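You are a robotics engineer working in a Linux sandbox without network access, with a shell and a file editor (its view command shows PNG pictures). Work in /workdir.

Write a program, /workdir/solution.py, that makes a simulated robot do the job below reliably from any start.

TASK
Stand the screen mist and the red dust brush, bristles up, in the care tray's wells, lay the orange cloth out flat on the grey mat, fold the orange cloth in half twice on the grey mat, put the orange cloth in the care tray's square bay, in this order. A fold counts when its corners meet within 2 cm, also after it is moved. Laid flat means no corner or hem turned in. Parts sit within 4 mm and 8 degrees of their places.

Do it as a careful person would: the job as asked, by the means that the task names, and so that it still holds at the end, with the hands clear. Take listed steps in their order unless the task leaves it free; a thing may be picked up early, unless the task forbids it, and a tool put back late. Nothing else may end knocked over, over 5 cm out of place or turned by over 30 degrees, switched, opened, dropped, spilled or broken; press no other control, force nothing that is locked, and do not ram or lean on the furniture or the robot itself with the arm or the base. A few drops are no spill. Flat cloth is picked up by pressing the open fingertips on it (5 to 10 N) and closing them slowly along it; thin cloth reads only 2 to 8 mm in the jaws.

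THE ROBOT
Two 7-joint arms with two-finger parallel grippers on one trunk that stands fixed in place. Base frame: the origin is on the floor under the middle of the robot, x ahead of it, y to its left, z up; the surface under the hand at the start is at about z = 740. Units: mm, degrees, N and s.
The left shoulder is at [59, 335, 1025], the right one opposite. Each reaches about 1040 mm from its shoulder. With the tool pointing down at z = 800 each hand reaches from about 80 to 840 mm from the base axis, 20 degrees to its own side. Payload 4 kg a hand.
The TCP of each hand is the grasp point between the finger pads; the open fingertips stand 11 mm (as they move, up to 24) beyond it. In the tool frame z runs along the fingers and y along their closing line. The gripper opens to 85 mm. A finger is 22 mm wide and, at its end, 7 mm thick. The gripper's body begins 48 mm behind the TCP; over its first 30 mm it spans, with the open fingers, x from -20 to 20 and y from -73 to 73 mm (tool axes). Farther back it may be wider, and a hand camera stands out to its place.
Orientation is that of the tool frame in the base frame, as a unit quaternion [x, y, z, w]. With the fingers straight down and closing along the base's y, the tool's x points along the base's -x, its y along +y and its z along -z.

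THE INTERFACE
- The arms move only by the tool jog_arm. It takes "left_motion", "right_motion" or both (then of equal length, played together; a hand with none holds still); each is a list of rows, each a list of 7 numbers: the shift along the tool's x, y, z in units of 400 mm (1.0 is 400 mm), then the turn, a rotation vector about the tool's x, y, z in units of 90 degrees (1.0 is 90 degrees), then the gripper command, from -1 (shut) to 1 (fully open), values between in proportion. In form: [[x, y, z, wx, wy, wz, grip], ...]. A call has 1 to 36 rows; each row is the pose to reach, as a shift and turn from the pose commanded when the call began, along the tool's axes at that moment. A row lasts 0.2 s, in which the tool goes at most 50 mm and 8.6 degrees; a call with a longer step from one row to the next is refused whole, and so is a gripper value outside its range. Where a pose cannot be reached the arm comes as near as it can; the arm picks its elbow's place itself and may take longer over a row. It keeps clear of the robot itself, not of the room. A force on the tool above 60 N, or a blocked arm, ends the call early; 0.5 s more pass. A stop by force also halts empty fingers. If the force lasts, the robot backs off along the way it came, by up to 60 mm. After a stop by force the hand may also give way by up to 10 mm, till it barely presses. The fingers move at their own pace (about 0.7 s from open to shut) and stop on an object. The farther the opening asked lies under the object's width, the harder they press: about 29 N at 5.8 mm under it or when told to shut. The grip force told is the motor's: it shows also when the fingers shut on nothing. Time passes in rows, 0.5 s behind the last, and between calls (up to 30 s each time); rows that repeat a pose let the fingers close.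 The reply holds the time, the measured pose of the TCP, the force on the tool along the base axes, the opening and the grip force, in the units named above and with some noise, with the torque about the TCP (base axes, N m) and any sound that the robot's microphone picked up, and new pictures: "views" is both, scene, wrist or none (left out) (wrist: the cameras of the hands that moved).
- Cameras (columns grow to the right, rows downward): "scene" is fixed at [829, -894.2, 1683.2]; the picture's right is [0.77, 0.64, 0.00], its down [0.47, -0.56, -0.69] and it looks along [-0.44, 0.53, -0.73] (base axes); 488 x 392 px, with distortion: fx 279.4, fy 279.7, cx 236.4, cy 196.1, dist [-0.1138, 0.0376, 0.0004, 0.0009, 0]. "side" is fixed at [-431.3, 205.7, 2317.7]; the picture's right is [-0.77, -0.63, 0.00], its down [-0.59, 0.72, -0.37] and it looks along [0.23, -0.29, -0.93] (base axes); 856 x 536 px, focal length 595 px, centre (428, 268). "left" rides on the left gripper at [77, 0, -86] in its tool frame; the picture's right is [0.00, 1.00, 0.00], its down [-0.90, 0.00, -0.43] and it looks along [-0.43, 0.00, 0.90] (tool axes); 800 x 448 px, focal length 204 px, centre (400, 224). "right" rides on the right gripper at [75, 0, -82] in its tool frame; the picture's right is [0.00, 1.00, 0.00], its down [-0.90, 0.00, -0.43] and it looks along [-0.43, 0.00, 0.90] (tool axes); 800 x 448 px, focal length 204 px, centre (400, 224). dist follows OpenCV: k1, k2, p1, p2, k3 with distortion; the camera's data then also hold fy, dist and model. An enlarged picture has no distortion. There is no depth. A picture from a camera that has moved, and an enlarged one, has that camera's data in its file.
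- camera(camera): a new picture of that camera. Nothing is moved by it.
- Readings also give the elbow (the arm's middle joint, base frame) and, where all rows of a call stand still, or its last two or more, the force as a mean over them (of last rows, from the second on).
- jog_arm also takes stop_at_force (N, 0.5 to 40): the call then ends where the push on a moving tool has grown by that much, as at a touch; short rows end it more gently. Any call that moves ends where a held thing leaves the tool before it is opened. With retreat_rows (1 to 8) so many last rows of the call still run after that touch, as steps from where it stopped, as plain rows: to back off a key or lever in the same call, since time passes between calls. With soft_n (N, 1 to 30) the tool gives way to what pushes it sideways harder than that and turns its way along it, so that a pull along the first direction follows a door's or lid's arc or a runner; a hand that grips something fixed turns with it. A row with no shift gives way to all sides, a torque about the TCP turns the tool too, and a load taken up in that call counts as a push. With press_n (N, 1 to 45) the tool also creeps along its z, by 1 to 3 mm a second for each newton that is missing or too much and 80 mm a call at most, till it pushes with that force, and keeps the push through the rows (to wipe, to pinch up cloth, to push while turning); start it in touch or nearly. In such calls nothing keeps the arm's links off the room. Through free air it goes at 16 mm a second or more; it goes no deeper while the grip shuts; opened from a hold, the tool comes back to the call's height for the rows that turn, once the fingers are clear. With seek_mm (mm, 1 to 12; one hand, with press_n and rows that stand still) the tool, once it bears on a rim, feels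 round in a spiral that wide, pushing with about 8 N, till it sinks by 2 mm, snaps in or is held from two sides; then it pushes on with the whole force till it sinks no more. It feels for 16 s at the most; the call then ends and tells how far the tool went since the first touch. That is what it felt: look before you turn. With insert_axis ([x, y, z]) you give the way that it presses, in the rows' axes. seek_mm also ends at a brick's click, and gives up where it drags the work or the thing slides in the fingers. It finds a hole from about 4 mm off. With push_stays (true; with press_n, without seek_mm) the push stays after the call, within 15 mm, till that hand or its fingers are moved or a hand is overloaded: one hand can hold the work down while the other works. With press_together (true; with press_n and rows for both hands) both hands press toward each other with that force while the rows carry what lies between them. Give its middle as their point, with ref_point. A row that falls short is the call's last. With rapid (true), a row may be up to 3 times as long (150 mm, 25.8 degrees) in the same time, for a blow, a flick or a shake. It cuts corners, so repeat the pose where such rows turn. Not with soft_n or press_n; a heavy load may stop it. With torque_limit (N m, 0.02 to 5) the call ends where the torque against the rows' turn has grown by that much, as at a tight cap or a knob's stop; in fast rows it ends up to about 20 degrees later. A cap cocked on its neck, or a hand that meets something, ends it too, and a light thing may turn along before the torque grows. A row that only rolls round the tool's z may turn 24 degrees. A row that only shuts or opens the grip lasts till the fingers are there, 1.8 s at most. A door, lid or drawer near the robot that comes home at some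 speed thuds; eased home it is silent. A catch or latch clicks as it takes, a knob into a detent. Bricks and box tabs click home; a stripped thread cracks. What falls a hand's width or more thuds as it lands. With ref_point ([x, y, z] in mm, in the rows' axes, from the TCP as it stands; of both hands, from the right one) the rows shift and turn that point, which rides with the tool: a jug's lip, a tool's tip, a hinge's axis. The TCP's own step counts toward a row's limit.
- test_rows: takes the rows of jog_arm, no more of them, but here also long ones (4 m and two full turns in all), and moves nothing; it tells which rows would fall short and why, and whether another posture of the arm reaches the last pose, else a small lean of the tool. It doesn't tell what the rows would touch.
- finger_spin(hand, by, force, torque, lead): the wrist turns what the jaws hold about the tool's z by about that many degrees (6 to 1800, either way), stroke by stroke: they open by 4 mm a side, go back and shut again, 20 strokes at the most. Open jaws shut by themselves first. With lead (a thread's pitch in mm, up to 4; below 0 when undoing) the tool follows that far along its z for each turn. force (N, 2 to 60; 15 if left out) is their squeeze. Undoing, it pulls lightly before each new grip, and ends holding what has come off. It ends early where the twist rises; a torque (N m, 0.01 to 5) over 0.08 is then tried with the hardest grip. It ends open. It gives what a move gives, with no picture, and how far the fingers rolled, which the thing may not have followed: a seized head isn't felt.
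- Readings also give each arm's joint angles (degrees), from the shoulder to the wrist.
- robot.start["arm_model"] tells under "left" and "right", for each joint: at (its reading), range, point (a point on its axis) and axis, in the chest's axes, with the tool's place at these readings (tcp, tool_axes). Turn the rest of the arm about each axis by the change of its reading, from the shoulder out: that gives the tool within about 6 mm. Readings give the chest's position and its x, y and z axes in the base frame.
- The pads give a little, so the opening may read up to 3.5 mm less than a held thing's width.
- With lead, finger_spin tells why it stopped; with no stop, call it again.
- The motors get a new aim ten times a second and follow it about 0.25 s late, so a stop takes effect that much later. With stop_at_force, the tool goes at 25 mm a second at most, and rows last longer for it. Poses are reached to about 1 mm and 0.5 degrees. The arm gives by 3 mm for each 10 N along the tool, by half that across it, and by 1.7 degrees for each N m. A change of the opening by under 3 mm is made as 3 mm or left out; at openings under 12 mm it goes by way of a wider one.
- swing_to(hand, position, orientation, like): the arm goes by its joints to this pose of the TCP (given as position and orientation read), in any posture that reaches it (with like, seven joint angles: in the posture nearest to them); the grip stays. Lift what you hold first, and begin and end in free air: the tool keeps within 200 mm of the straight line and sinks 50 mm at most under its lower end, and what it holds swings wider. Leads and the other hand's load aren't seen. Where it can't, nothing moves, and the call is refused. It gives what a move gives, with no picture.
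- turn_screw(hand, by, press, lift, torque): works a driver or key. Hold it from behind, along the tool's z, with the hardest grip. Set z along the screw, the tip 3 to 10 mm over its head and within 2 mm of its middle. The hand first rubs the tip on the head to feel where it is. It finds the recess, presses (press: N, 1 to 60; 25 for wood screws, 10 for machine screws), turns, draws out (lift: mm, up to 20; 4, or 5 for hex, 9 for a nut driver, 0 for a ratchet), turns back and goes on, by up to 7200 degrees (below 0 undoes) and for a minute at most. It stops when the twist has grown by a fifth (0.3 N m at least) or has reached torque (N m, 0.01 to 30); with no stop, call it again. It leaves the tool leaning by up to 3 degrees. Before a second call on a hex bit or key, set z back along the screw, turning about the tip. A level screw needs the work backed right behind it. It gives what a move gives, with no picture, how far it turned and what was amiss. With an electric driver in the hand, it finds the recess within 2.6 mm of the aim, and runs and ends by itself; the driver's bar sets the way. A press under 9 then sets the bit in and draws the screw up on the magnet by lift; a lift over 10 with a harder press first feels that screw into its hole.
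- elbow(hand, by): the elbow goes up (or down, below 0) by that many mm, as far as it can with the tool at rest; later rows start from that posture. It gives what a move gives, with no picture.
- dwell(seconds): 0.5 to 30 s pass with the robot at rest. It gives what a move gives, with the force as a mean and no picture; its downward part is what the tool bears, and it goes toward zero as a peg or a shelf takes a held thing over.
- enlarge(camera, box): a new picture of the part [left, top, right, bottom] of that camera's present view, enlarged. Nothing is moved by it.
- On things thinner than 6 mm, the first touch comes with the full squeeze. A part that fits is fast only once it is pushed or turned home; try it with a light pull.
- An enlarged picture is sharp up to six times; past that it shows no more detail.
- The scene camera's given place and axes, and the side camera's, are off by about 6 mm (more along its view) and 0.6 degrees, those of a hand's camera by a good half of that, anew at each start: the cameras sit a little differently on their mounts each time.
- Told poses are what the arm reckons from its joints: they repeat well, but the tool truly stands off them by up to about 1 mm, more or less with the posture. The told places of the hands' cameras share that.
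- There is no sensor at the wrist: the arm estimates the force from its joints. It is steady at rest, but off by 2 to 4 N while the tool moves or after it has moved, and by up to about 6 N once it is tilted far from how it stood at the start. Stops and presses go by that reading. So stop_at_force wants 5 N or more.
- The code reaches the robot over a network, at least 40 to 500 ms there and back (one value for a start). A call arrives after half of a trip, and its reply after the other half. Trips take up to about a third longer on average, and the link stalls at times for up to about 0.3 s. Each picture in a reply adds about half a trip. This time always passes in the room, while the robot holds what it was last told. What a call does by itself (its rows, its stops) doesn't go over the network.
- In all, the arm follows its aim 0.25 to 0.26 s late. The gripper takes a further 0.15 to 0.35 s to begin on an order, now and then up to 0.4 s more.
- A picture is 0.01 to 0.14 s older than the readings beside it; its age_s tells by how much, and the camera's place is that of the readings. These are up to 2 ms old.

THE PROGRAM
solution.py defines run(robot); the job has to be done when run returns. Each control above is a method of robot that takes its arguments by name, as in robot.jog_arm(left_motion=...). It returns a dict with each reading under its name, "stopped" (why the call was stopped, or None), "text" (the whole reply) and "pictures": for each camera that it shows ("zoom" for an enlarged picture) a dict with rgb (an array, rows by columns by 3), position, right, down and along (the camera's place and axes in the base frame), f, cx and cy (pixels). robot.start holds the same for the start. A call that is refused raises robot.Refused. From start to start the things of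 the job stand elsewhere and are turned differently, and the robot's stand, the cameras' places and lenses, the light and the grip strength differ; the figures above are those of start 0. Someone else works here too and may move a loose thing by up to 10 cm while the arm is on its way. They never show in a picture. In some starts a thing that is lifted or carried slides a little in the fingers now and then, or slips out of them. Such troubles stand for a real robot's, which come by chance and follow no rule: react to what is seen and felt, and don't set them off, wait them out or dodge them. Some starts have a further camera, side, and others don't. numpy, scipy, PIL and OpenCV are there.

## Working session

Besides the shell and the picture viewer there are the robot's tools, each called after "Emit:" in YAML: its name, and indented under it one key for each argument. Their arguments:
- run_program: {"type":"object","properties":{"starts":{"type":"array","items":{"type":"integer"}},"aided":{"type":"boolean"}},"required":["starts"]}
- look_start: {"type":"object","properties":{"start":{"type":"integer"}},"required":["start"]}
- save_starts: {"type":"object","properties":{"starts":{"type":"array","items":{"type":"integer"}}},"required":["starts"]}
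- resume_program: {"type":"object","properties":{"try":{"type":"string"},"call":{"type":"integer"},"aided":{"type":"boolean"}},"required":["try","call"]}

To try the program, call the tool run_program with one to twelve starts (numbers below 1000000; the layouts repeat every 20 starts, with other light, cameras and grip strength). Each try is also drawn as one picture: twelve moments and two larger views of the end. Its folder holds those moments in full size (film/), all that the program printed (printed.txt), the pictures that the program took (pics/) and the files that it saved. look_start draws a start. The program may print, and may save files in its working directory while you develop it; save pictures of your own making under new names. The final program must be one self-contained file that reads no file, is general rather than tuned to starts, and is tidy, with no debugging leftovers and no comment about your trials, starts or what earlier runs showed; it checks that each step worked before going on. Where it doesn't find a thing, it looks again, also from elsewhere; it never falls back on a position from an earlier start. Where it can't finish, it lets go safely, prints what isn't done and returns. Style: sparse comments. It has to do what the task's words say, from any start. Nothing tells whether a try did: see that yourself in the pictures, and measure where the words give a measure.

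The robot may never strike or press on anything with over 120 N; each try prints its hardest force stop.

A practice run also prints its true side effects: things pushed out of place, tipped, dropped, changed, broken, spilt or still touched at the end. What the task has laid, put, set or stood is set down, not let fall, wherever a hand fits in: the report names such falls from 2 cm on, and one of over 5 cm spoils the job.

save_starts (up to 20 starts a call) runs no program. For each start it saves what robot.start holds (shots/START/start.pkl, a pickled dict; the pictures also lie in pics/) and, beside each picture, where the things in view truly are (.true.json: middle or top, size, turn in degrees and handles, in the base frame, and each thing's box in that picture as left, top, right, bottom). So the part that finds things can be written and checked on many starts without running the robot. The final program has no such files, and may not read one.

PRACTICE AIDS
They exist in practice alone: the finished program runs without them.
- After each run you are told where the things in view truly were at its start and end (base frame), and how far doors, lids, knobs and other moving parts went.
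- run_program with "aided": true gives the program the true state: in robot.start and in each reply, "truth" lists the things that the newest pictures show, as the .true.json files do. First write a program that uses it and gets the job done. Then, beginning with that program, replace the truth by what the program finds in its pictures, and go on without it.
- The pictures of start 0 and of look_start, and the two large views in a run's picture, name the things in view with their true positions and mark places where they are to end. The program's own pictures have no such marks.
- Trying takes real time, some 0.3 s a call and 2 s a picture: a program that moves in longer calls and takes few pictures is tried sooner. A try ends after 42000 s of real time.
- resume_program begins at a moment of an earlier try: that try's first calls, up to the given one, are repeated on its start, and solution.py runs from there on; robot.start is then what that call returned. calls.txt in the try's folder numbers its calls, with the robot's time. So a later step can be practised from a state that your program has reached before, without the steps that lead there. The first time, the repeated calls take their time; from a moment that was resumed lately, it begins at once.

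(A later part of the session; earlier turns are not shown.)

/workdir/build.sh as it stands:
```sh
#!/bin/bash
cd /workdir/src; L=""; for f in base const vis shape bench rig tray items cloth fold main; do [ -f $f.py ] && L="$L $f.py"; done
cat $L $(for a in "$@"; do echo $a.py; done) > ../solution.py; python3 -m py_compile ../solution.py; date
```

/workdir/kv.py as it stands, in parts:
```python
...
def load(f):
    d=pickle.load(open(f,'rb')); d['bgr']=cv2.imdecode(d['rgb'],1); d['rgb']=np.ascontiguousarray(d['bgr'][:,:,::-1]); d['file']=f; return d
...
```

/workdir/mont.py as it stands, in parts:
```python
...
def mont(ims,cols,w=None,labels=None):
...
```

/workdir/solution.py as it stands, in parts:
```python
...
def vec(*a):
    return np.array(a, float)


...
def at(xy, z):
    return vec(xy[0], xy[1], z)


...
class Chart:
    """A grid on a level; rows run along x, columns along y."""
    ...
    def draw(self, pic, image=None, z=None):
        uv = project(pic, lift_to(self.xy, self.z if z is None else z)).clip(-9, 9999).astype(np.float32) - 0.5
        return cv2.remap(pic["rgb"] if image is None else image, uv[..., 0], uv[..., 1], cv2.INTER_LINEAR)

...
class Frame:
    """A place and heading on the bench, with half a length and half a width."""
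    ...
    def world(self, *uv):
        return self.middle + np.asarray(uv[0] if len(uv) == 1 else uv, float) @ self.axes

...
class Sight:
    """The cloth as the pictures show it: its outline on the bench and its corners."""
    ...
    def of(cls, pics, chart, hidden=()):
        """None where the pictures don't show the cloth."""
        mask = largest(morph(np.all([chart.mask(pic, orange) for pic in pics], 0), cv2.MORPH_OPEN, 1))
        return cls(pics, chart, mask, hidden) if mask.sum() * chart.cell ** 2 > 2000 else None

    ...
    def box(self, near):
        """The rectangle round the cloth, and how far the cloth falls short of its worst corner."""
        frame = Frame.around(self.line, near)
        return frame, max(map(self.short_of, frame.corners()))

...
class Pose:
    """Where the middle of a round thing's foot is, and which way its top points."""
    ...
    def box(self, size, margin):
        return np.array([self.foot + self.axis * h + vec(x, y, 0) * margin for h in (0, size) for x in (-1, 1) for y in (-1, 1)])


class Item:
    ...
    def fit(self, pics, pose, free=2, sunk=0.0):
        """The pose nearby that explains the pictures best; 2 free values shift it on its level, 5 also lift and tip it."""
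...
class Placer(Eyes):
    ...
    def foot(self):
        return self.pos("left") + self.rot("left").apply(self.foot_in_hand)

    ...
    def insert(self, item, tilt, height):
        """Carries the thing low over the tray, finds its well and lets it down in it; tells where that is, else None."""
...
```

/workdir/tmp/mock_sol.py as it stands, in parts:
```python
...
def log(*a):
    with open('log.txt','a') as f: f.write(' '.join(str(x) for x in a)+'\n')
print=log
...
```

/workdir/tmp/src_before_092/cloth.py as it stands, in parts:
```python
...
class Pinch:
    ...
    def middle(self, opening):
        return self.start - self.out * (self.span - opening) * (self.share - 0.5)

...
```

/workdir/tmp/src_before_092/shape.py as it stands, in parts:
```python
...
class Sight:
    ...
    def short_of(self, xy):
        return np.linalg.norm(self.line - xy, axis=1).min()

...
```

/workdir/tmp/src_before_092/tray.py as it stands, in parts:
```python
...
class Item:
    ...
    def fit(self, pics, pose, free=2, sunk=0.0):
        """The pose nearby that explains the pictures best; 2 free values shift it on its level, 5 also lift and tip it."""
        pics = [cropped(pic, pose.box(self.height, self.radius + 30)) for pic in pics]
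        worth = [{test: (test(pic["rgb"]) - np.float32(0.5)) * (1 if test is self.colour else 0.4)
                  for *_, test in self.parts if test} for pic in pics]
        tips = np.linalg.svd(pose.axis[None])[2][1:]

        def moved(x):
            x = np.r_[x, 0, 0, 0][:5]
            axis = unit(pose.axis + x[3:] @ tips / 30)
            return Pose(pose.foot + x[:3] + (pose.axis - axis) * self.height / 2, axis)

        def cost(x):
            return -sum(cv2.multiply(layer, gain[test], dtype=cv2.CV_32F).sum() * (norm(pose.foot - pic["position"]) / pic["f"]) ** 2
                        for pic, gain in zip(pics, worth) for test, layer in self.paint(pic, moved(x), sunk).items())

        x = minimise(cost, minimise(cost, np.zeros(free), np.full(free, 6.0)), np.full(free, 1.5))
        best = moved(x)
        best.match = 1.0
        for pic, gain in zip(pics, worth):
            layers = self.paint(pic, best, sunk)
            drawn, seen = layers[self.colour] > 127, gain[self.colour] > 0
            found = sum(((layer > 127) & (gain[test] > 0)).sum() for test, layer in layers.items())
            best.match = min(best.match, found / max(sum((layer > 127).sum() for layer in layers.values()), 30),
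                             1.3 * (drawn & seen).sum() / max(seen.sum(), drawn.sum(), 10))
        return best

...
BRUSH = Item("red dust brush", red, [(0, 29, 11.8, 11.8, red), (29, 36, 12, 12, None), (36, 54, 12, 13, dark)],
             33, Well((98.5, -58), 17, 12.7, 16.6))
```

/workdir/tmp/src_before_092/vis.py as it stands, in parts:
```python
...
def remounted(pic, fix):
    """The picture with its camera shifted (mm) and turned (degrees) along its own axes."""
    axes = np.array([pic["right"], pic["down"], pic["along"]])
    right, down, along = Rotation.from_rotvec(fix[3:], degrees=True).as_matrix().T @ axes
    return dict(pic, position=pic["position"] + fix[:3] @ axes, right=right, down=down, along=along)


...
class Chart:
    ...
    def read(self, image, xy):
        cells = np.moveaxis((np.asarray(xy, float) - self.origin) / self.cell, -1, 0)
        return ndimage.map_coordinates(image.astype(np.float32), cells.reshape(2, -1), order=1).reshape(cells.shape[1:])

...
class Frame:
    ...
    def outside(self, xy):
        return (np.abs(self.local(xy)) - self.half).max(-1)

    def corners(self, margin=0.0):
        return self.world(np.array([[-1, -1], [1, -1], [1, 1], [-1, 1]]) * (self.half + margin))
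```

View /workdir/runs/092_start309/film.png

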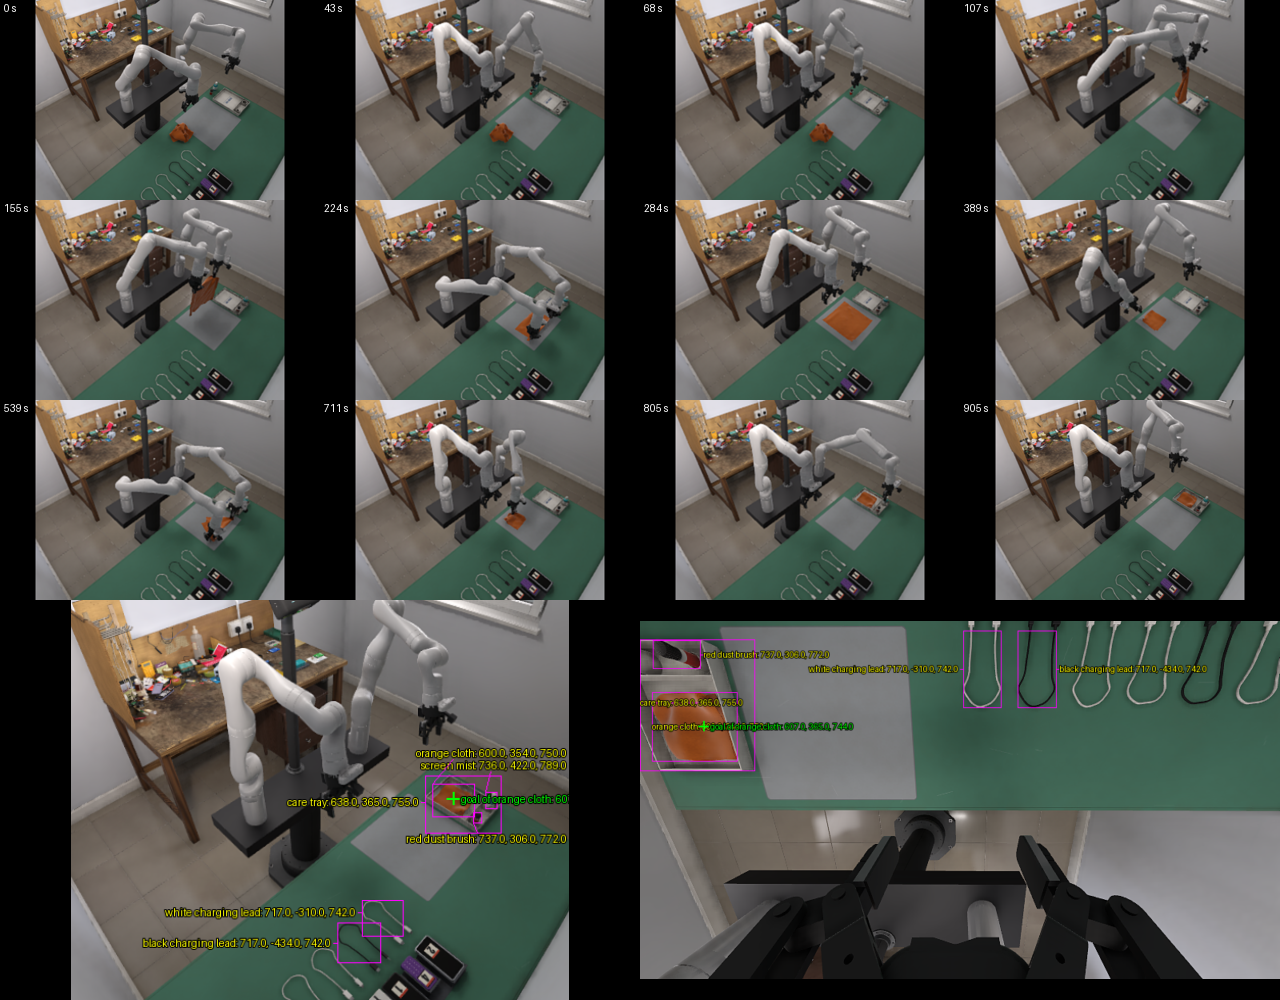

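```bash
cd /workdir; ls -l --time-style=full-iso runs/092_start*/film.png | cut -c24-; cat runs/092_start309/pics/454_zoom.json 2>/dev/null | head -30; ls runs/092_start309/pics/*.png | sed -n '150,200p' | xargs -n1 basename | tr '\n' ' '; cat mont.py
```

```text
t 1300362 1970-01-01 00:00:00.000000000 +0000 runs/092_start300/film.png
t 1219793 1970-01-01 00:00:00.000000000 +0000 runs/092_start302/film.png
t 1282188 1970-01-01 00:00:00.000000000 +0000 runs/092_start304/film.png
t 1270710 1970-01-01 00:00:00.000000000 +0000 runs/092_start306/film.png
t 1283981 1970-01-01 00:00:00.000000000 +0000 runs/092_start307/film.png
t 1251290 1970-01-01 00:00:00.000000000 +0000 runs/092_start309/film.png
t 1226516 1970-01-01 00:00:00.000000000 +0000 runs/092_start311/film.png
t 1300987 1970-01-01 00:00:00.000000000 +0000 runs/092_start312/film.png
t 1338633 1970-01-01 00:00:00.000000000 +0000 runs/092_start314/film.png
t 1230859 1970-01-01 00:00:00.000000000 +0000 runs/092_start316/film.png
t 1297966 1970-01-01 00:00:00.000000000 +0000 runs/092_start317/film.png
t 1200971 1970-01-01 00:00:00.000000000 +0000 runs/092_start318/film.png
import sys,cv2,numpy as np
def mont(ims,cols,w=None,labels=None):
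    out=[]
    for i,im in enumerate(ims):
        if isinstance(im,str): im=cv2.imread(im)
        if w: im=cv2.resize(im,(w,int(im.shape[0]*w/im.shape[1])),interpolation=cv2.INTER_AREA if w<im.shape[1] else cv2.INTER_CUBIC)
        im=im.copy()
        if labels: cv2.putText(im,str(labels[i]),(4,16),cv2.FONT_HERSHEY_SIMPLEX,0.5,(0,255,255),1,cv2.LINE_AA)
        out.append(im)
    H=max(i.shape[0] for i in out);W=max(i.shape[1] for i in out)
    rows=(len(out)+cols-1)//cols
    M=np.zeros((rows*H,cols*W,3),np.uint8)
    for i,im in enumerate(out):
        M[(i//cols)*H:(i//cols)*H+im.shape[0],(i%cols)*W:(i%cols)*W+im.shape[1]]=im
    return M
if __name__=='__main__':
    import os
    cv2.imwrite(sys.argv[1],mont(sys.argv[4:],int(sys.argv[2]),int(sys.argv[3]),[os.path.basename(s)[:-4] for s in sys.argv[4:]]))basename: missing operand
Try 'basename --help' for more information.
```

```bash
cd /workdir; cat > tmp/seq.py <<'E'
import sys,glob,json,os,re,cv2,numpy as np; sys.path.insert(0,'/workdir')
import solution as S
from mont import mont
from multiprocessing import Pool
MAT={0:(668,-45),2:(518,5),6:(518,5),4:(568,55),7:(618,-45),17:(618,-45),9:(618,55),11:(618,55),18:(618,55),12:(568,5),16:(568,-45),14:(718,5)}
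def ld(f):
    d=json.load(open(f[:-4]+'.json')); d={k:(np.array(v) if isinstance(v,list) else v) for k,v in d.items()}
    d['rgb']=np.ascontiguousarray(cv2.imread(f)[:,:,::-1]); return d
def go(s):
    fs=sorted(glob.glob(f'/workdir/runs/092_start{s}/pics/*_zoom.png'),key=lambda f:int(os.path.basename(f).split('_')[0]))
    mat=S.Frame(MAT[s%20],0); out=[]; i=0; ims=[]; labs=[]
    ps=[json.load(open(f[:-4]+'.json')) for f in fs]; num=[int(os.path.basename(f).split('_')[0]) for f in fs]
    while i<len(fs)-1:
        if ps[i]['position'][2]>1100 and ps[i+1]['position'][2]>1100 and num[i+1]-num[i]==1:
            pics=[ld(fs[i]),ld(fs[i+1])]; si=S.Sight.of(pics,S.Chart(mat.world(0,-90),S.vec(300,440),741))
            if si:
                fr,gap=si.box(0); o=int(si.open*100); t=f'{o}'
                packet=22<=o<=26 and abs(fr.half-75).max()<12; strip=44<=o<=52 and abs(fr.half-(149,75)).max()<14
                if o>92: t+=f'g{gap:.0f}'
                if packet: t=f'[P{num[i]} %.0f/%.0f g%.0f]'%(*(2*fr.half-149),gap)
                if strip: t=f'[S %.0f/%.0f g%.0f]'%(*(2*fr.half-(298,149)),gap)
                out.append(t)
                if packet and (not labs or num[i]-int(labs[-1].split()[1])>8):
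                    ims.append(S.Chart(fr.middle,S.vec(100,100),742,0.8).draw(pics[1])[::-1,::-1,::-1]); labs.append(f'{s} {num[i]}')
            i+=2
        else: i+=1
    return s,out,ims,labs
if __name__=='__main__':
    with Pool(6) as p: R=p.map(go,[304,306,309,312,314,316,300,302,307,311,317,318])
    I=[];L=[]
    for s,out,ims,labs in R: print(s,' '.join(out)); I+=ims; L+=labs
    cv2.imwrite('/workdir/tmp/a.png',mont(I,7,200,L))
E
cat runs/092_start309/pics/470_zoom.json | tr -d ' \n'; echo; time timeout 400 python3 tmp/seq.py
```

```text
{"position":[815.3,253.5,970.0],"right":[0.0011,-1.0,-0.0027],"down":[-0.9732,-0.0017,0.2302],"along":[-0.2302,0.0024,-0.9732],"f":757.2,"cx":629.6,"cy":100.0,"age_s":0.085}
304 18 17 53 69 64 68 84 86 87 86 87 93g12 94g8 95g9 [S -3/-1 g7] [P303 5/-6 g10] [P306 6/-8 g12] 74 81 80 93g13 96g8 [S -3/-3 g5] [P435 3/-5 g12] 32 32 26 21 59 52 36 35 35 23 21 19 50 29 28 23 23 27 45 42 29 68 83 88 88 90 90 89 95g5 96g6 [S -1/-1 g9] [P1125 13/8 g16]
306 21 69 85 86 88 89 91 93g10 82 91 95g5 [S -0/-0 g11] [P255 5/-9 g13] [P258 5/-10 g13] 73 91 94g9 96g5 [S -2/-4 g5] [P370 2/3 g19] [P373 4/3 g17] 62 69 77 81 88 89 92 93g8 93g9 94g7 95g6 95g6 [S -3/-3 g8] [P562 2/-4 g6] 31 31 30 53 86 92 94g28 93g33 94g32 84 87 90 91 94g23 78 85 85 87 85 87 94g12 95g10 96g7 97g6 [S 1/-4 g6] [P843 2/-7 g7] [P846 2/-7 g7] 66 76 73 79 76 85 88 89 89 90 90 88 92 93g8 96g7 96g9 [S -2/-5 g6] [P1059 2/-7 g11] 31 31 33 25 32 73 80 80 87 94g8 96g5 [S -3/-4 g6] [P1288 0/-3 g9]
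309 [P69 1/21 g50] 71 63 58 54 87 93g14 94g7 95g8 94g7 [S 1/-9 g5] [P249 12/4 g18] [P252 11/3 g18] 21 30 26 75 90 94g10 95g5 [S 3/-10 g17] [P415 2/-8 g15]
312 18 73 79 84 87 86 88 90 91 91 92 92 94g7 [S -0/-8 g12] [P293 1/-12 g9] 36 36 38 27 64 74 63 56 61 85 85 86 88 89 85 88 86 87 87 89 92 93g16 91 92 93g6 30 55 70 59 58 51 35 60 56 65 57 53 80 71 67 72 92 93g7 93g8 [S 4/-11 g8] [P972 -0/-10 g8]
314 18 78 82 87 90 92 93g52 94g46 85 92 98g9 98g10 98g12 97g12 98g14 98g11 94g43 96g45 96g43 96g42 94g43 72 91 93g21 94g16 94g15 95g15 88 89 95g13 98g15 98g11 82 84 87 93g13 95g12 92 94g38 94g38 95g30 95g25 82 88 90 91 92 74 85 87 89 90 92 84 88 88 90 91 94g36 92 94g39 94g41 96g38 80 89 89 90 93g21 89 87 92 94g24 96g18 87 88 89 89 90 85 76 81 92 93g29 94g28 94g23 89 89 90 83 73 19 21 46 65 60 56 47 42 72 78 81 81 84 84 82 85 86 87 91 15
316 20 64 60 66 86 87 91 92 93g7 [S -5/-0 g7] [P263 4/-9 g17] [P266 5/-10 g17] 16 23 62 80 75 83 84 88 90 90 90 90 91 89 91 93g8 [S -7/3 g8] [P524 3/-5 g17] [P528 3/-6 g17] 51 33 19 72 86 92 93g5 [S -7/-1 g6] [P707 -0/-2 g9]
300 21 59 58 67 90 93g15 93g6 [S -3/-4 g7] [P237 3/-3 g14]
302 21 61 76 77 89 43 [P216 -8/-4 g8]
307 27 62 82 87 89 [S -10/-4 g6] [P199 -4/-5 g7]
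311 21 21 62 94g8 97g8 99g3 [S 5/-2 g4] 40 76 86 92 94g17 97g9 98g5 [S 7/-3 g7] [P311 7/-1 g11]
317 20 66 90 92 94g6 [S -3/-9 g3] [P194 2/-4 g12]
318 23 62 91 95g9 96g5 [S -1/-2 g6] [P193 3/-2 g10]
real	0m40.803s
user	1m3.364s
sys	0m14.935s
```

View /workdir/tmp/a.png

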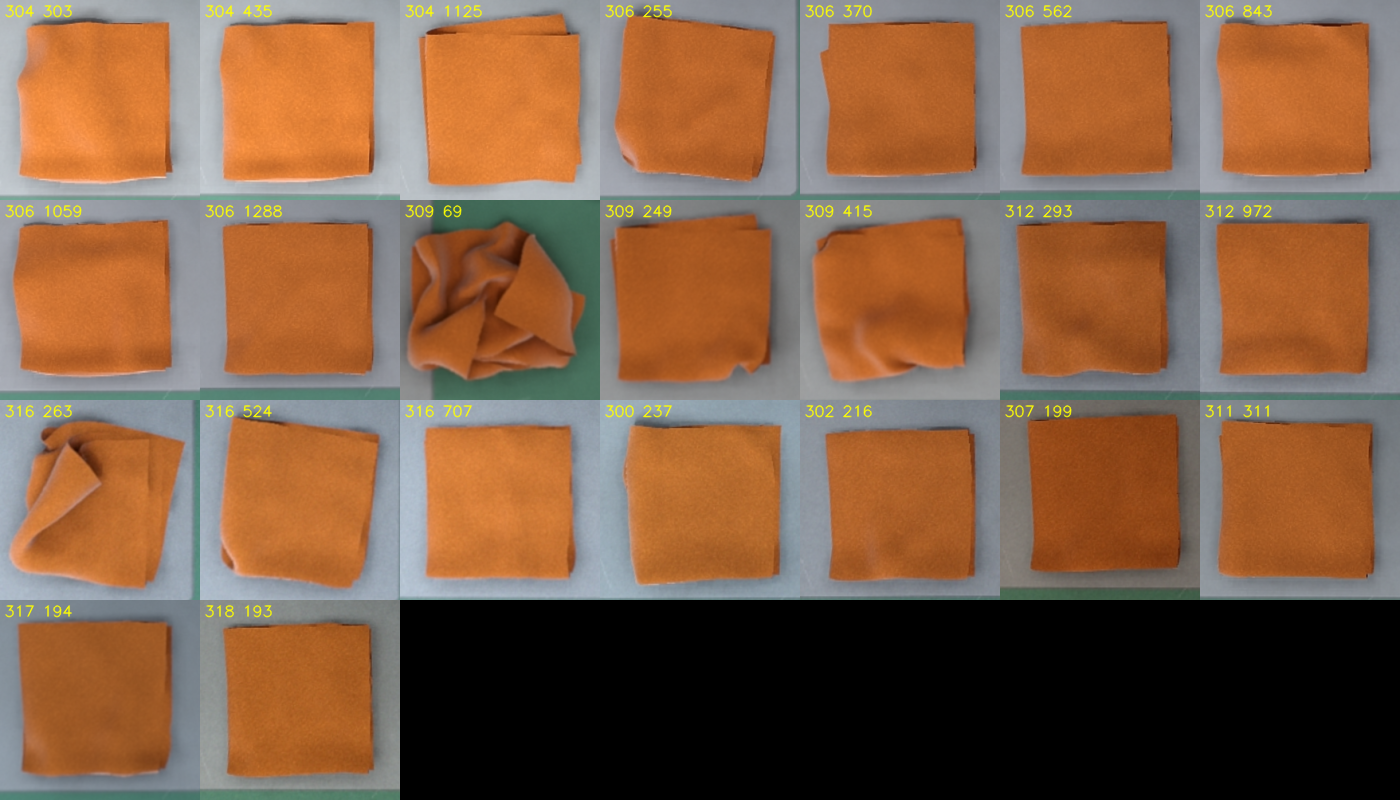

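```bash
cd /workdir; cat > tmp/bay.py <<'E'
import sys; sys.path.insert(0,'/workdir/tmp')
from seq import *
I=[];L=[]
for s in [304,306,309,312,316,300,302,307,311,317,318]:
    fs=sorted(glob.glob(f'/workdir/runs/092_start{s}/pics/*_zoom.png'),key=lambda f:int(os.path.basename(f).split('_')[0]))
    bay=S.Frame(np.array(MAT[s%20])+(-11,310),0,(95,95)); last=-99
    for f in fs:
        p=json.load(open(f[:-4]+'.json')); n=int(os.path.basename(f).split('_')[0])
        if 1040<p['position'][2]<1120 and abs(p['position'][1]-bay.middle[1])<40 and abs(p['position'][0]-bay.middle[0]-15)<50:
            if n-last>12:
                pic=ld(f); si=S.Sight.of([pic],S.Chart(bay.middle,S.vec(190,190),749))
                t=''
                if si:
                    fr,gap=si.box(0); t=f'{(2*fr.half-149).round(1)} gap {gap:.0f} mid {(fr.middle-bay.middle).round()} ang {fr.angle:.0f} out {bay.outside(si.line).max():.1f}'
                print(s,n,t)
                I.append(S.Chart(bay.middle,S.vec(130,130),749,1).draw(pic)[::-1,::-1,::-1]); L.append(f'{s} {n}')
            last=n
cv2.imwrite('/workdir/tmp/a.png',mont(I,5,261,L))
E
python3 tmp/bay.py
```

```text
304 449 [-9.3  9. ] gap 18 mid [1. 3.] ang 1 out -13.0
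306 576 [35.2  6.5] gap 34 mid [  2. -25.] ang 9 out 17.3
306 1073 [2.4 3.2] gap 16 mid [15. -7.] ang 14 out 9.0
306 1302 [0.4 2.1] gap 16 mid [ 11. -26.] ang 18 out 16.9
309 430 [0.9 3.8] gap 15 mid [ -6. -11.] ang 5 out -2.0
312 308 [12.   5.8] gap 21 mid [ 10. -33.] ang 22 out 27.9
312 986 [2.3 2.4] gap 15 mid [-0. -1.] ang 4 out -14.0
316 721 [-3.   2.6] gap 11 mid [-1. 11.] ang 0 out -8.4
300 252 [-6.  -3.8] gap 10 mid [ 7. -3.] ang 15 out -3.4
302 231 [ 2.8 -1.3] gap 12 mid [13. -9.] ang 16 out 8.0
307 214 [-0.1  1.6] gap 12 mid [-10.   0.] ang 11 out -4.0
311 325 [4.6 5.7] gap 12 mid [-4. 12.] ang -3 out -2.0
317 210 [-0.2  2.6] gap 22 mid [-9.  7.] ang -4 out -7.0
318 208 [0.4 2.8] gap 16 mid [-17.   7.] ang -7 out 4.0
```

View /workdir/tmp/a.png

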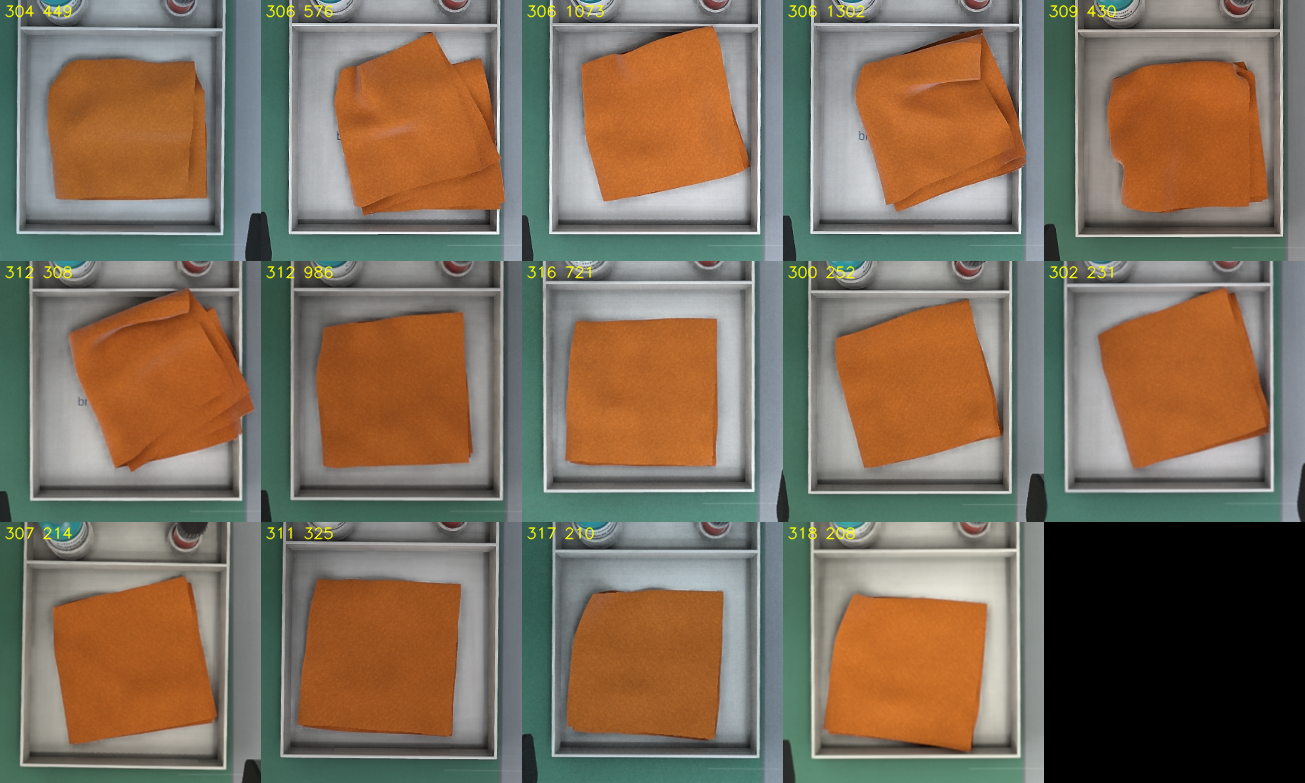

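```bash
cd /workdir; for r in 070_start84 071_start102 084_start122 091_start200 092_start300; do echo $r; grep -A1 "^TOW" runs/$r/solution.py | cut -c1-200; grep -A14 "def stow" runs/$r/solution.py | grep -E "lay_down|bay.world|for u|way =" | cut -c1-190; done; for r in 070 071 084; do echo $r $(grep -h "^BAY" runs/${r}_start*/log.txt | sed -E 's/.*\] [0-9.]+ (\[[-0-9, ]+\]) (-?[0-9]+) out.*/\1\2/'); done
cat > tmp/flat.py <<'E'
import sys; sys.path.insert(0,'/workdir/tmp')
from seq import *
s=314
fs=sorted(glob.glob(f'/workdir/runs/092_start{s}/pics/*_zoom.png'),key=lambda f:int(os.path.basename(f).split('_')[0]))
mat=S.Frame(MAT[s%20],0); ps=[json.load(open(f[:-4]+'.json')) for f in fs]; num=[int(os.path.basename(f).split('_')[0]) for f in fs]
I=[];L=[];i=0
while i<len(fs)-1 and num[i]<700:
    if ps[i]['position'][2]>1100 and ps[i+1]['position'][2]>1100 and num[i+1]-num[i]==1:
        pics=[ld(fs[i]),ld(fs[i+1])]; si=S.Sight.of(pics,S.Chart(mat.world(0,0),S.vec(220,220),741))
        if si and si.open>0.935:
            fr,gap=si.box(0); I.append(S.Chart(fr.middle,S.vec(170,170),741,1).draw(pics[1])[::-1,::-1,::-1]); L.append(f'{num[i]} o{si.open*100:.0f} g{gap:.0f} {fr.half.round()} f{si.area/4/fr.half.prod():.3f}')
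        i+=2
    else: i+=1
cv2.imwrite('/workdir/tmp/a.png',mont(I[:16],4,341,L))
for f in sorted(glob.glob('/workdir/runs/092_start309/pics/4[34]*_zoom.png')):
    p=ld(f)
    if p['position'][2]<1000:
        for it,xy in((S.MIST,(736,422)),(S.BRUSH,(737,306))):
            if abs(p['position'][1]-xy[1])<10:
                q=it.fit([p],S.Pose(S.at(xy,744)),sunk=it.well.height-4); print(f[-12:],it.name,round(q.match,2),q.foot.round(1))
E
python3 tmp/flat.py
```

```text
070_start84
TOW = ((-128, -290, 22, 20, 0), (-126, -170, 40, 5, 0), (-110, -90, 62, -5, 5), (-88, -25, 62, -15, 10), (-45, 22, 50, -30, 15))
ROUNDS, ATTEMPTS = 24, 5
        for u, v, height, yaw, pitch in TOW:
            self.carry({"left": [self.ridge_pose("left", bay.world(u, v), self.z + height, vec(bay.angle + yaw, pitch, 0), out)]}, step=20)
        way = unit(bay.axes[0] + bay.axes[1])
        self.lay_down({"left": bay.world(35, 54)}, {"left": vec(bay.angle - 45, 15, 0)}, way, [(12, 22, 0)], self.z + FLOOR, 9)
071_start102
TOW = ((-128, -290, 22, 20, 0), (-126, -170, 40, 5, 0), (-110, -90, 62, -5, 5), (-88, -25, 62, -15, 10), (-45, 22, 50, -30, 15))
ROUNDS, ATTEMPTS = 24, 5
        for u, v, height, yaw, pitch in TOW:
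            self.carry({"left": [self.ridge_pose("left", bay.world(u, v), self.z + height, vec(bay.angle + yaw, pitch, 0), out)]}, step=20)
        way = unit(bay.axes[0] + bay.axes[1])
        self.lay_down({"left": bay.world(46, 52)}, {"left": vec(bay.angle - 45, 15, 0)}, way, [(12, 22, 0)], self.z + FLOOR, 9)
084_start122
TOW = ((-108, -290, 20, 12, 0), (-75, -195, 32, -15, 0), (-52, -108, 52, -28, 4), (-27, -65, 56, -35, 8), (-1, -21, 52, -40, 12),
       (22, 17, 40, -43, 12))
        self.carry({"left": [self.ridge_pose("left", bay.world(u, v), self.z + height, vec(bay.angle + yaw, pitch, 0), out)
                             for u, v, height, yaw, pitch in TOW]}, step=20)
        way = unit(bay.axes[0] + bay.axes[1])
        self.lay_down({"left": bay.world(39, 43)}, {"left": vec(bay.angle - 45, 12, 0)}, way, [(12, 22, 0)], self.z + FLOOR, 7)
091_start200
TOW = ((-108, -290, 20, 12, 0), (-75, -195, 32, -15, 0), (-52, -108, 52, -28, 4), (-28, -63, 56, -35, 8), (-3, -17, 52, -40, 12),
       (20, 22, 40, -43, 12))
        self.carry({"left": [self.ridge_pose("left", bay.world(u, v), self.z + height, vec(bay.angle + yaw, pitch, 0), out)
                             for u, v, height, yaw, pitch in TOW]}, step=20)
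        way = unit(bay.axes[0] + bay.axes[1])
        self.lay_down({"left": bay.world(37, 48)}, {"left": vec(bay.angle - 45, 12, 0)}, way, [(12, 22, 0)], self.z + FLOOR, 7)
092_start300
TOW = ((-108, -290, 20, 12, 0), (-75, -195, 32, -15, 0), (-54, -107, 52, -28, 4), (-31, -61, 56, -35, 8), (-5, -15, 52, -40, 12),
       (19, 23, 40, -43, 12))
        self.carry({"left": [self.ridge_pose("left", bay.world(u, v), self.z + height, vec(bay.angle + yaw, pitch, 0), out)
                             for u, v, height, yaw, pitch in TOW]}, step=20)
        way = unit(bay.axes[0] + bay.axes[1])
        self.lay_down({"left": bay.world(37, 48)}, {"left": vec(bay.angle - 45, 12, 0)}, way, [(12, 22, 0)], self.z + FLOOR, 7)
070 [-17, 21]-10 [-9, 14]-4 [1, 19]7
071 [-16, 19]-14 [10, -8]7 [2, 19]-7 [-9, 21]-9 [16, 11]3 [0, -1]0 [-4, 32]-15
084 [4, -16]12 [10, -5]9 [14, -12]12 [-13, 2]-5
435_zoom.png screen mist 0.83 [733.9 417.5 744. ]
440_zoom.png red dust brush 0.32 [735.2 301.4 744. ]
```

View /workdir/tmp/a.png

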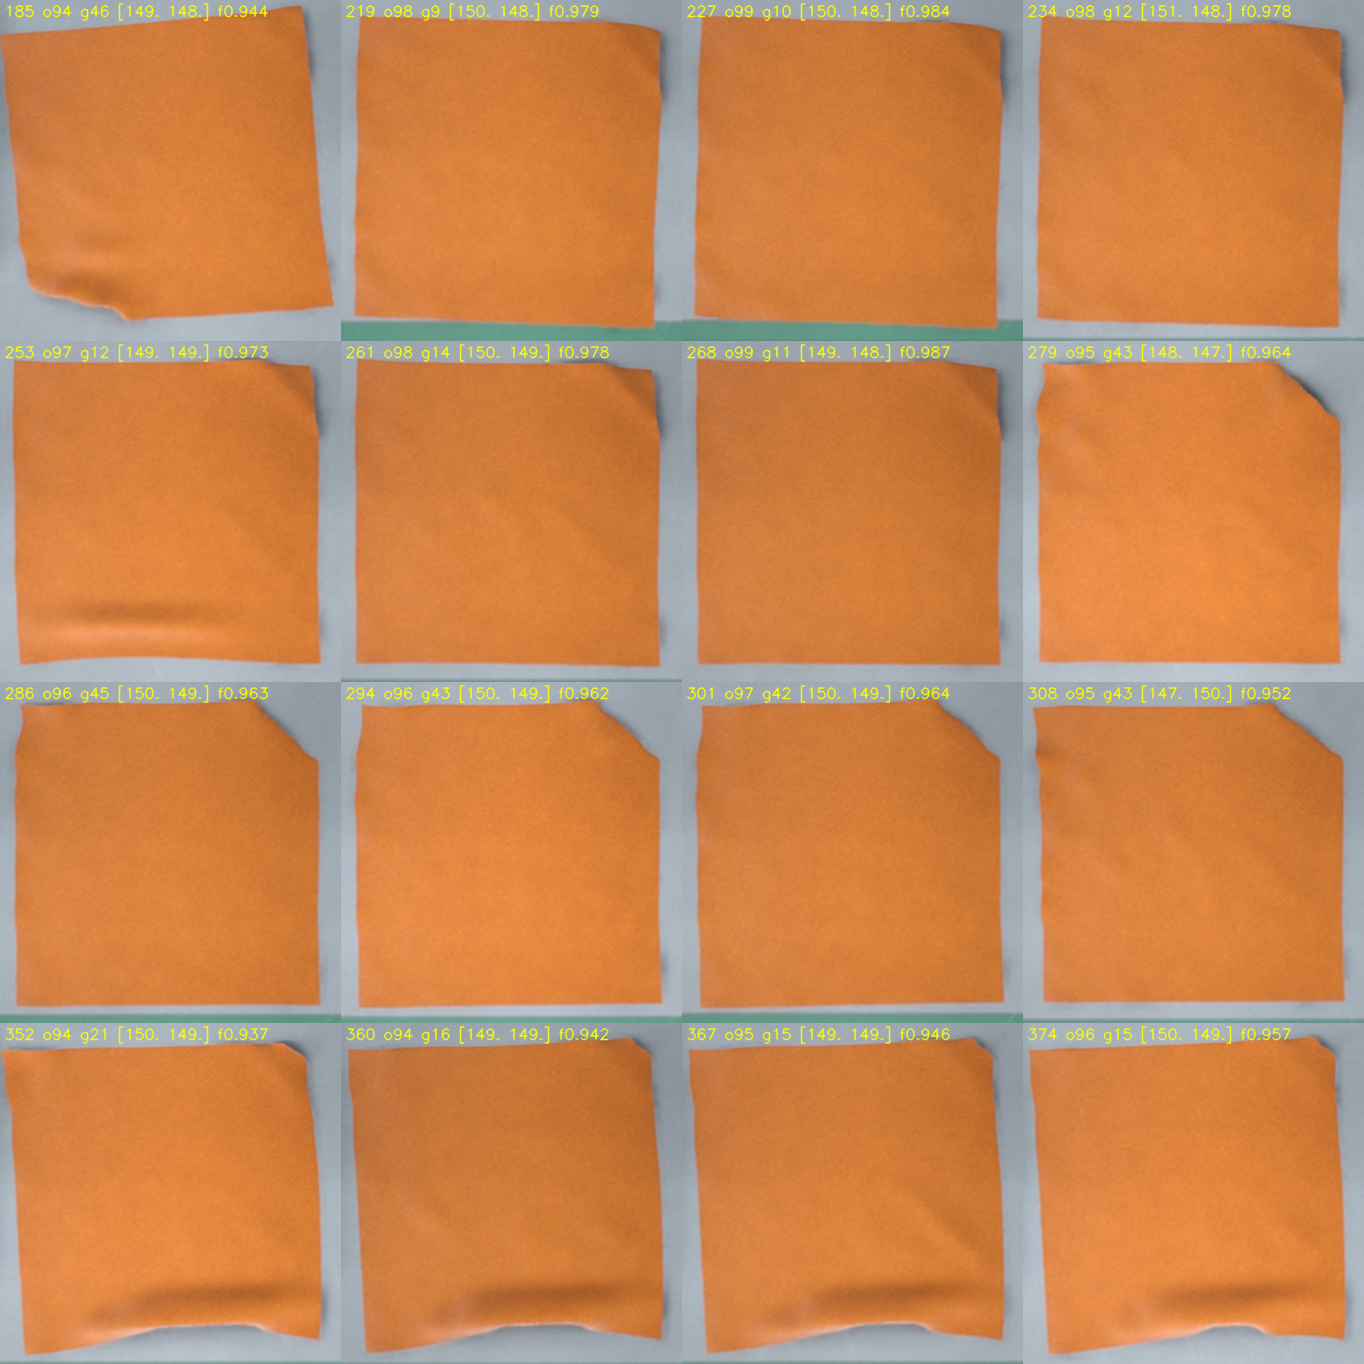

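```bash
cd /workdir; python3 - <<'E'
def sub(f,a,b):
    s=open(f).read(); assert s.count(a)==1,(f,a); open(f,'w').write(s.replace(a,b))
sub('src/tray.py','''1.3 * (drawn & seen).sum() / max(seen.sum(), drawn.sum(), 10))''','''1.3 * (drawn & seen).sum() / max(0 if sunk else seen.sum(), drawn.sum(), 10))''')
E
./build.sh; cat > tmp/edge.py <<'E'
import sys; sys.path.insert(0,'/workdir/tmp')
from seq import *
import kv
def metric(si,ang):
    fr,gap=si.box(ang); out=[]
    g=np.mgrid[0:1:41j,0:1:41j].reshape(2,-1).T
    for inset in(10,13):
        P=fr.world(-fr.half+inset+g*38); light=si.shades[0][0]
        e=si.chart.read(np.hypot(*np.gradient(light)),P); out.append('%.3f/%.3f'%(np.percentile(e,98),np.percentile(e,50)))
    return ' '.join(out)+' free gap %.0f'%si.short_of(fr.corners()[0])+f' {(2*fr.half-149).round()}'
for s,n,t in((304,449,'?'),(306,576,'?'),(306,1073,'?'),(306,1302,22),(309,430,22),(312,986,10),(316,721,7),(300,252,7),(302,231,11),(307,214,8),(311,325,6),(317,210,10),(318,208,12)):
    bay=np.array(MAT[s%20])+(-11,310); si=S.Sight.of([ld(f'/workdir/runs/092_start{s}/pics/{n}_zoom.png')],S.Chart(bay,S.vec(190,190),749))
    print(s,n,'spread',t,metric(si,0))
for f in sorted(glob.glob('/workdir/runs/0[789][014]_start*/log.txt')):
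    for l in open(f):
        m=re.match(r'#(\d+) ',l)
        if m: n=int(m[1])
        m=re.match(r'BAY (\w+).*spread (\d+)',l)
        if m:
            d=kv.load(glob.glob(f[:-7]+f'k{n:03d}_*')[0]); pic=S.remounted(d,d['fix']); mat=S.Frame(*d['mat'])
            si=S.Sight.of([pic],S.Chart(mat.world(-11,310),S.vec(190,190),d['z']+9))
            print(f[14:-8],m[1],'spread',m[2],metric(si,0))
for n,it,xy in((435,S.MIST,(736,422)),(440,S.BRUSH,(737,306))):
    q=it.fit([ld(f'/workdir/runs/092_start309/pics/{n}_zoom.png')],S.Pose(S.at(xy,744)),sunk=it.well.height-4); print(it.name,round(q.match,2),q.foot.round(1))
d=kv.load(glob.glob('/workdir/runs/091_start200/k034*')[0]); q=S.BRUSH.fit([S.remounted(d,d['fix'])],S.Pose(S.vec(785,207,744)),sunk=13); print('empty well',round(q.match,2),q.foot.round(1))
E
python3 tmp/edge.py
```

```text
304 449 spread ? 0.048/0.007 0.048/0.007 free gap 2 [-9.  9.]
306 576 spread ? 0.038/0.007 0.039/0.007 free gap 7 [35.  6.]
306 1073 spread ? 0.011/0.005 0.011/0.005 free gap 4 [2. 3.]
306 1302 spread 22 0.046/0.010 0.041/0.009 free gap 11 [0. 2.]
309 430 spread 22 0.019/0.005 0.018/0.004 free gap 7 [1. 4.]
312 986 spread 10 0.012/0.005 0.012/0.005 free gap 5 [2. 2.]
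316 721 spread 7 0.010/0.004 0.011/0.004 free gap 3 [-3.  3.]
300 252 spread 7 0.014/0.006 0.013/0.005 free gap 3 [-6. -4.]
302 231 spread 11 0.017/0.004 0.009/0.004 free gap 7 [ 3. -1.]
307 214 spread 8 0.011/0.004 0.010/0.004 free gap 4 [-0.  2.]
311 325 spread 6 0.010/0.004 0.010/0.004 free gap 3 [5. 6.]
317 210 spread 10 0.012/0.005 0.012/0.005 free gap 5 [-0.  3.]
318 208 spread 12 0.011/0.005 0.010/0.004 free gap 4 [0. 3.]
070_start84 False spread 10 0.165/0.008 0.026/0.008 free gap 9 [ 7. -0.]
070_start85 False spread 32 0.067/0.006 0.067/0.005 free gap 8 [25. -0.]
070_start87 True spread 15 0.021/0.005 0.010/0.005 free gap 4 [-0.  6.]
071_start102 False spread 22 0.110/0.007 0.060/0.006 free gap 10 [10. -1.]
071_start104 False spread 28 0.053/0.005 0.051/0.004 free gap 8 [15.  3.]
071_start105 False spread 13 0.039/0.004 0.015/0.004 free gap 6 [-0.  4.]
071_start112 False spread 53 0.124/0.011 0.117/0.009 free gap 23 [27.  1.]
071_start113 True spread 25 0.035/0.007 0.015/0.006 free gap 9 [10.  7.]
071_start114 False spread 56 0.038/0.007 0.018/0.006 free gap 14 [33.  1.]
071_start116 False spread 22 0.035/0.007 0.036/0.006 free gap 3 [2. 0.]
074_start105 True spread 36 0.078/0.007 0.051/0.006 free gap 9 [11.  2.]
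081_start105 False spread 18 0.110/0.011 0.111/0.008 free gap 13 [16. -5.]
084_start122 True spread 15 0.049/0.004 0.034/0.004 free gap 5 [-2.  5.]
084_start125 True spread 12 0.016/0.006 0.016/0.007 free gap 4 [-0.  1.]
084_start137 True spread 9 0.029/0.005 0.011/0.005 free gap 5 [5. 2.]
084_start139 True spread 9 0.009/0.004 0.009/0.004 free gap 2 [ 0. -0.]
091_start200 True spread 0 0.051/0.005 0.015/0.004 free gap 10 [6. 6.]
091_start201 False spread 0 0.056/0.006 0.052/0.006 free gap 5 [-2. 10.]
091_start203 True spread 0 0.009/0.004 0.009/0.004 free gap 2 [-3. -1.]
091_start205 True spread 0 0.014/0.006 0.015/0.006 free gap 2 [-1.  3.]
091_start208 True spread 0 0.010/0.004 0.010/0.004 free gap 2 [-1.  1.]
091_start210 True spread 0 0.013/0.006 0.012/0.005 free gap 4 [-2.  2.]
091_start215 True spread 0 0.010/0.004 0.010/0.004 free gap 3 [-1.  0.]
screen mist 0.83 [733.9 417.5 744. ]
red dust brush 0.96 [735.2 301.4 744. ]
empty well 0.0 [788.7 212.1 744. ]
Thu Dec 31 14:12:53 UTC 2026
```

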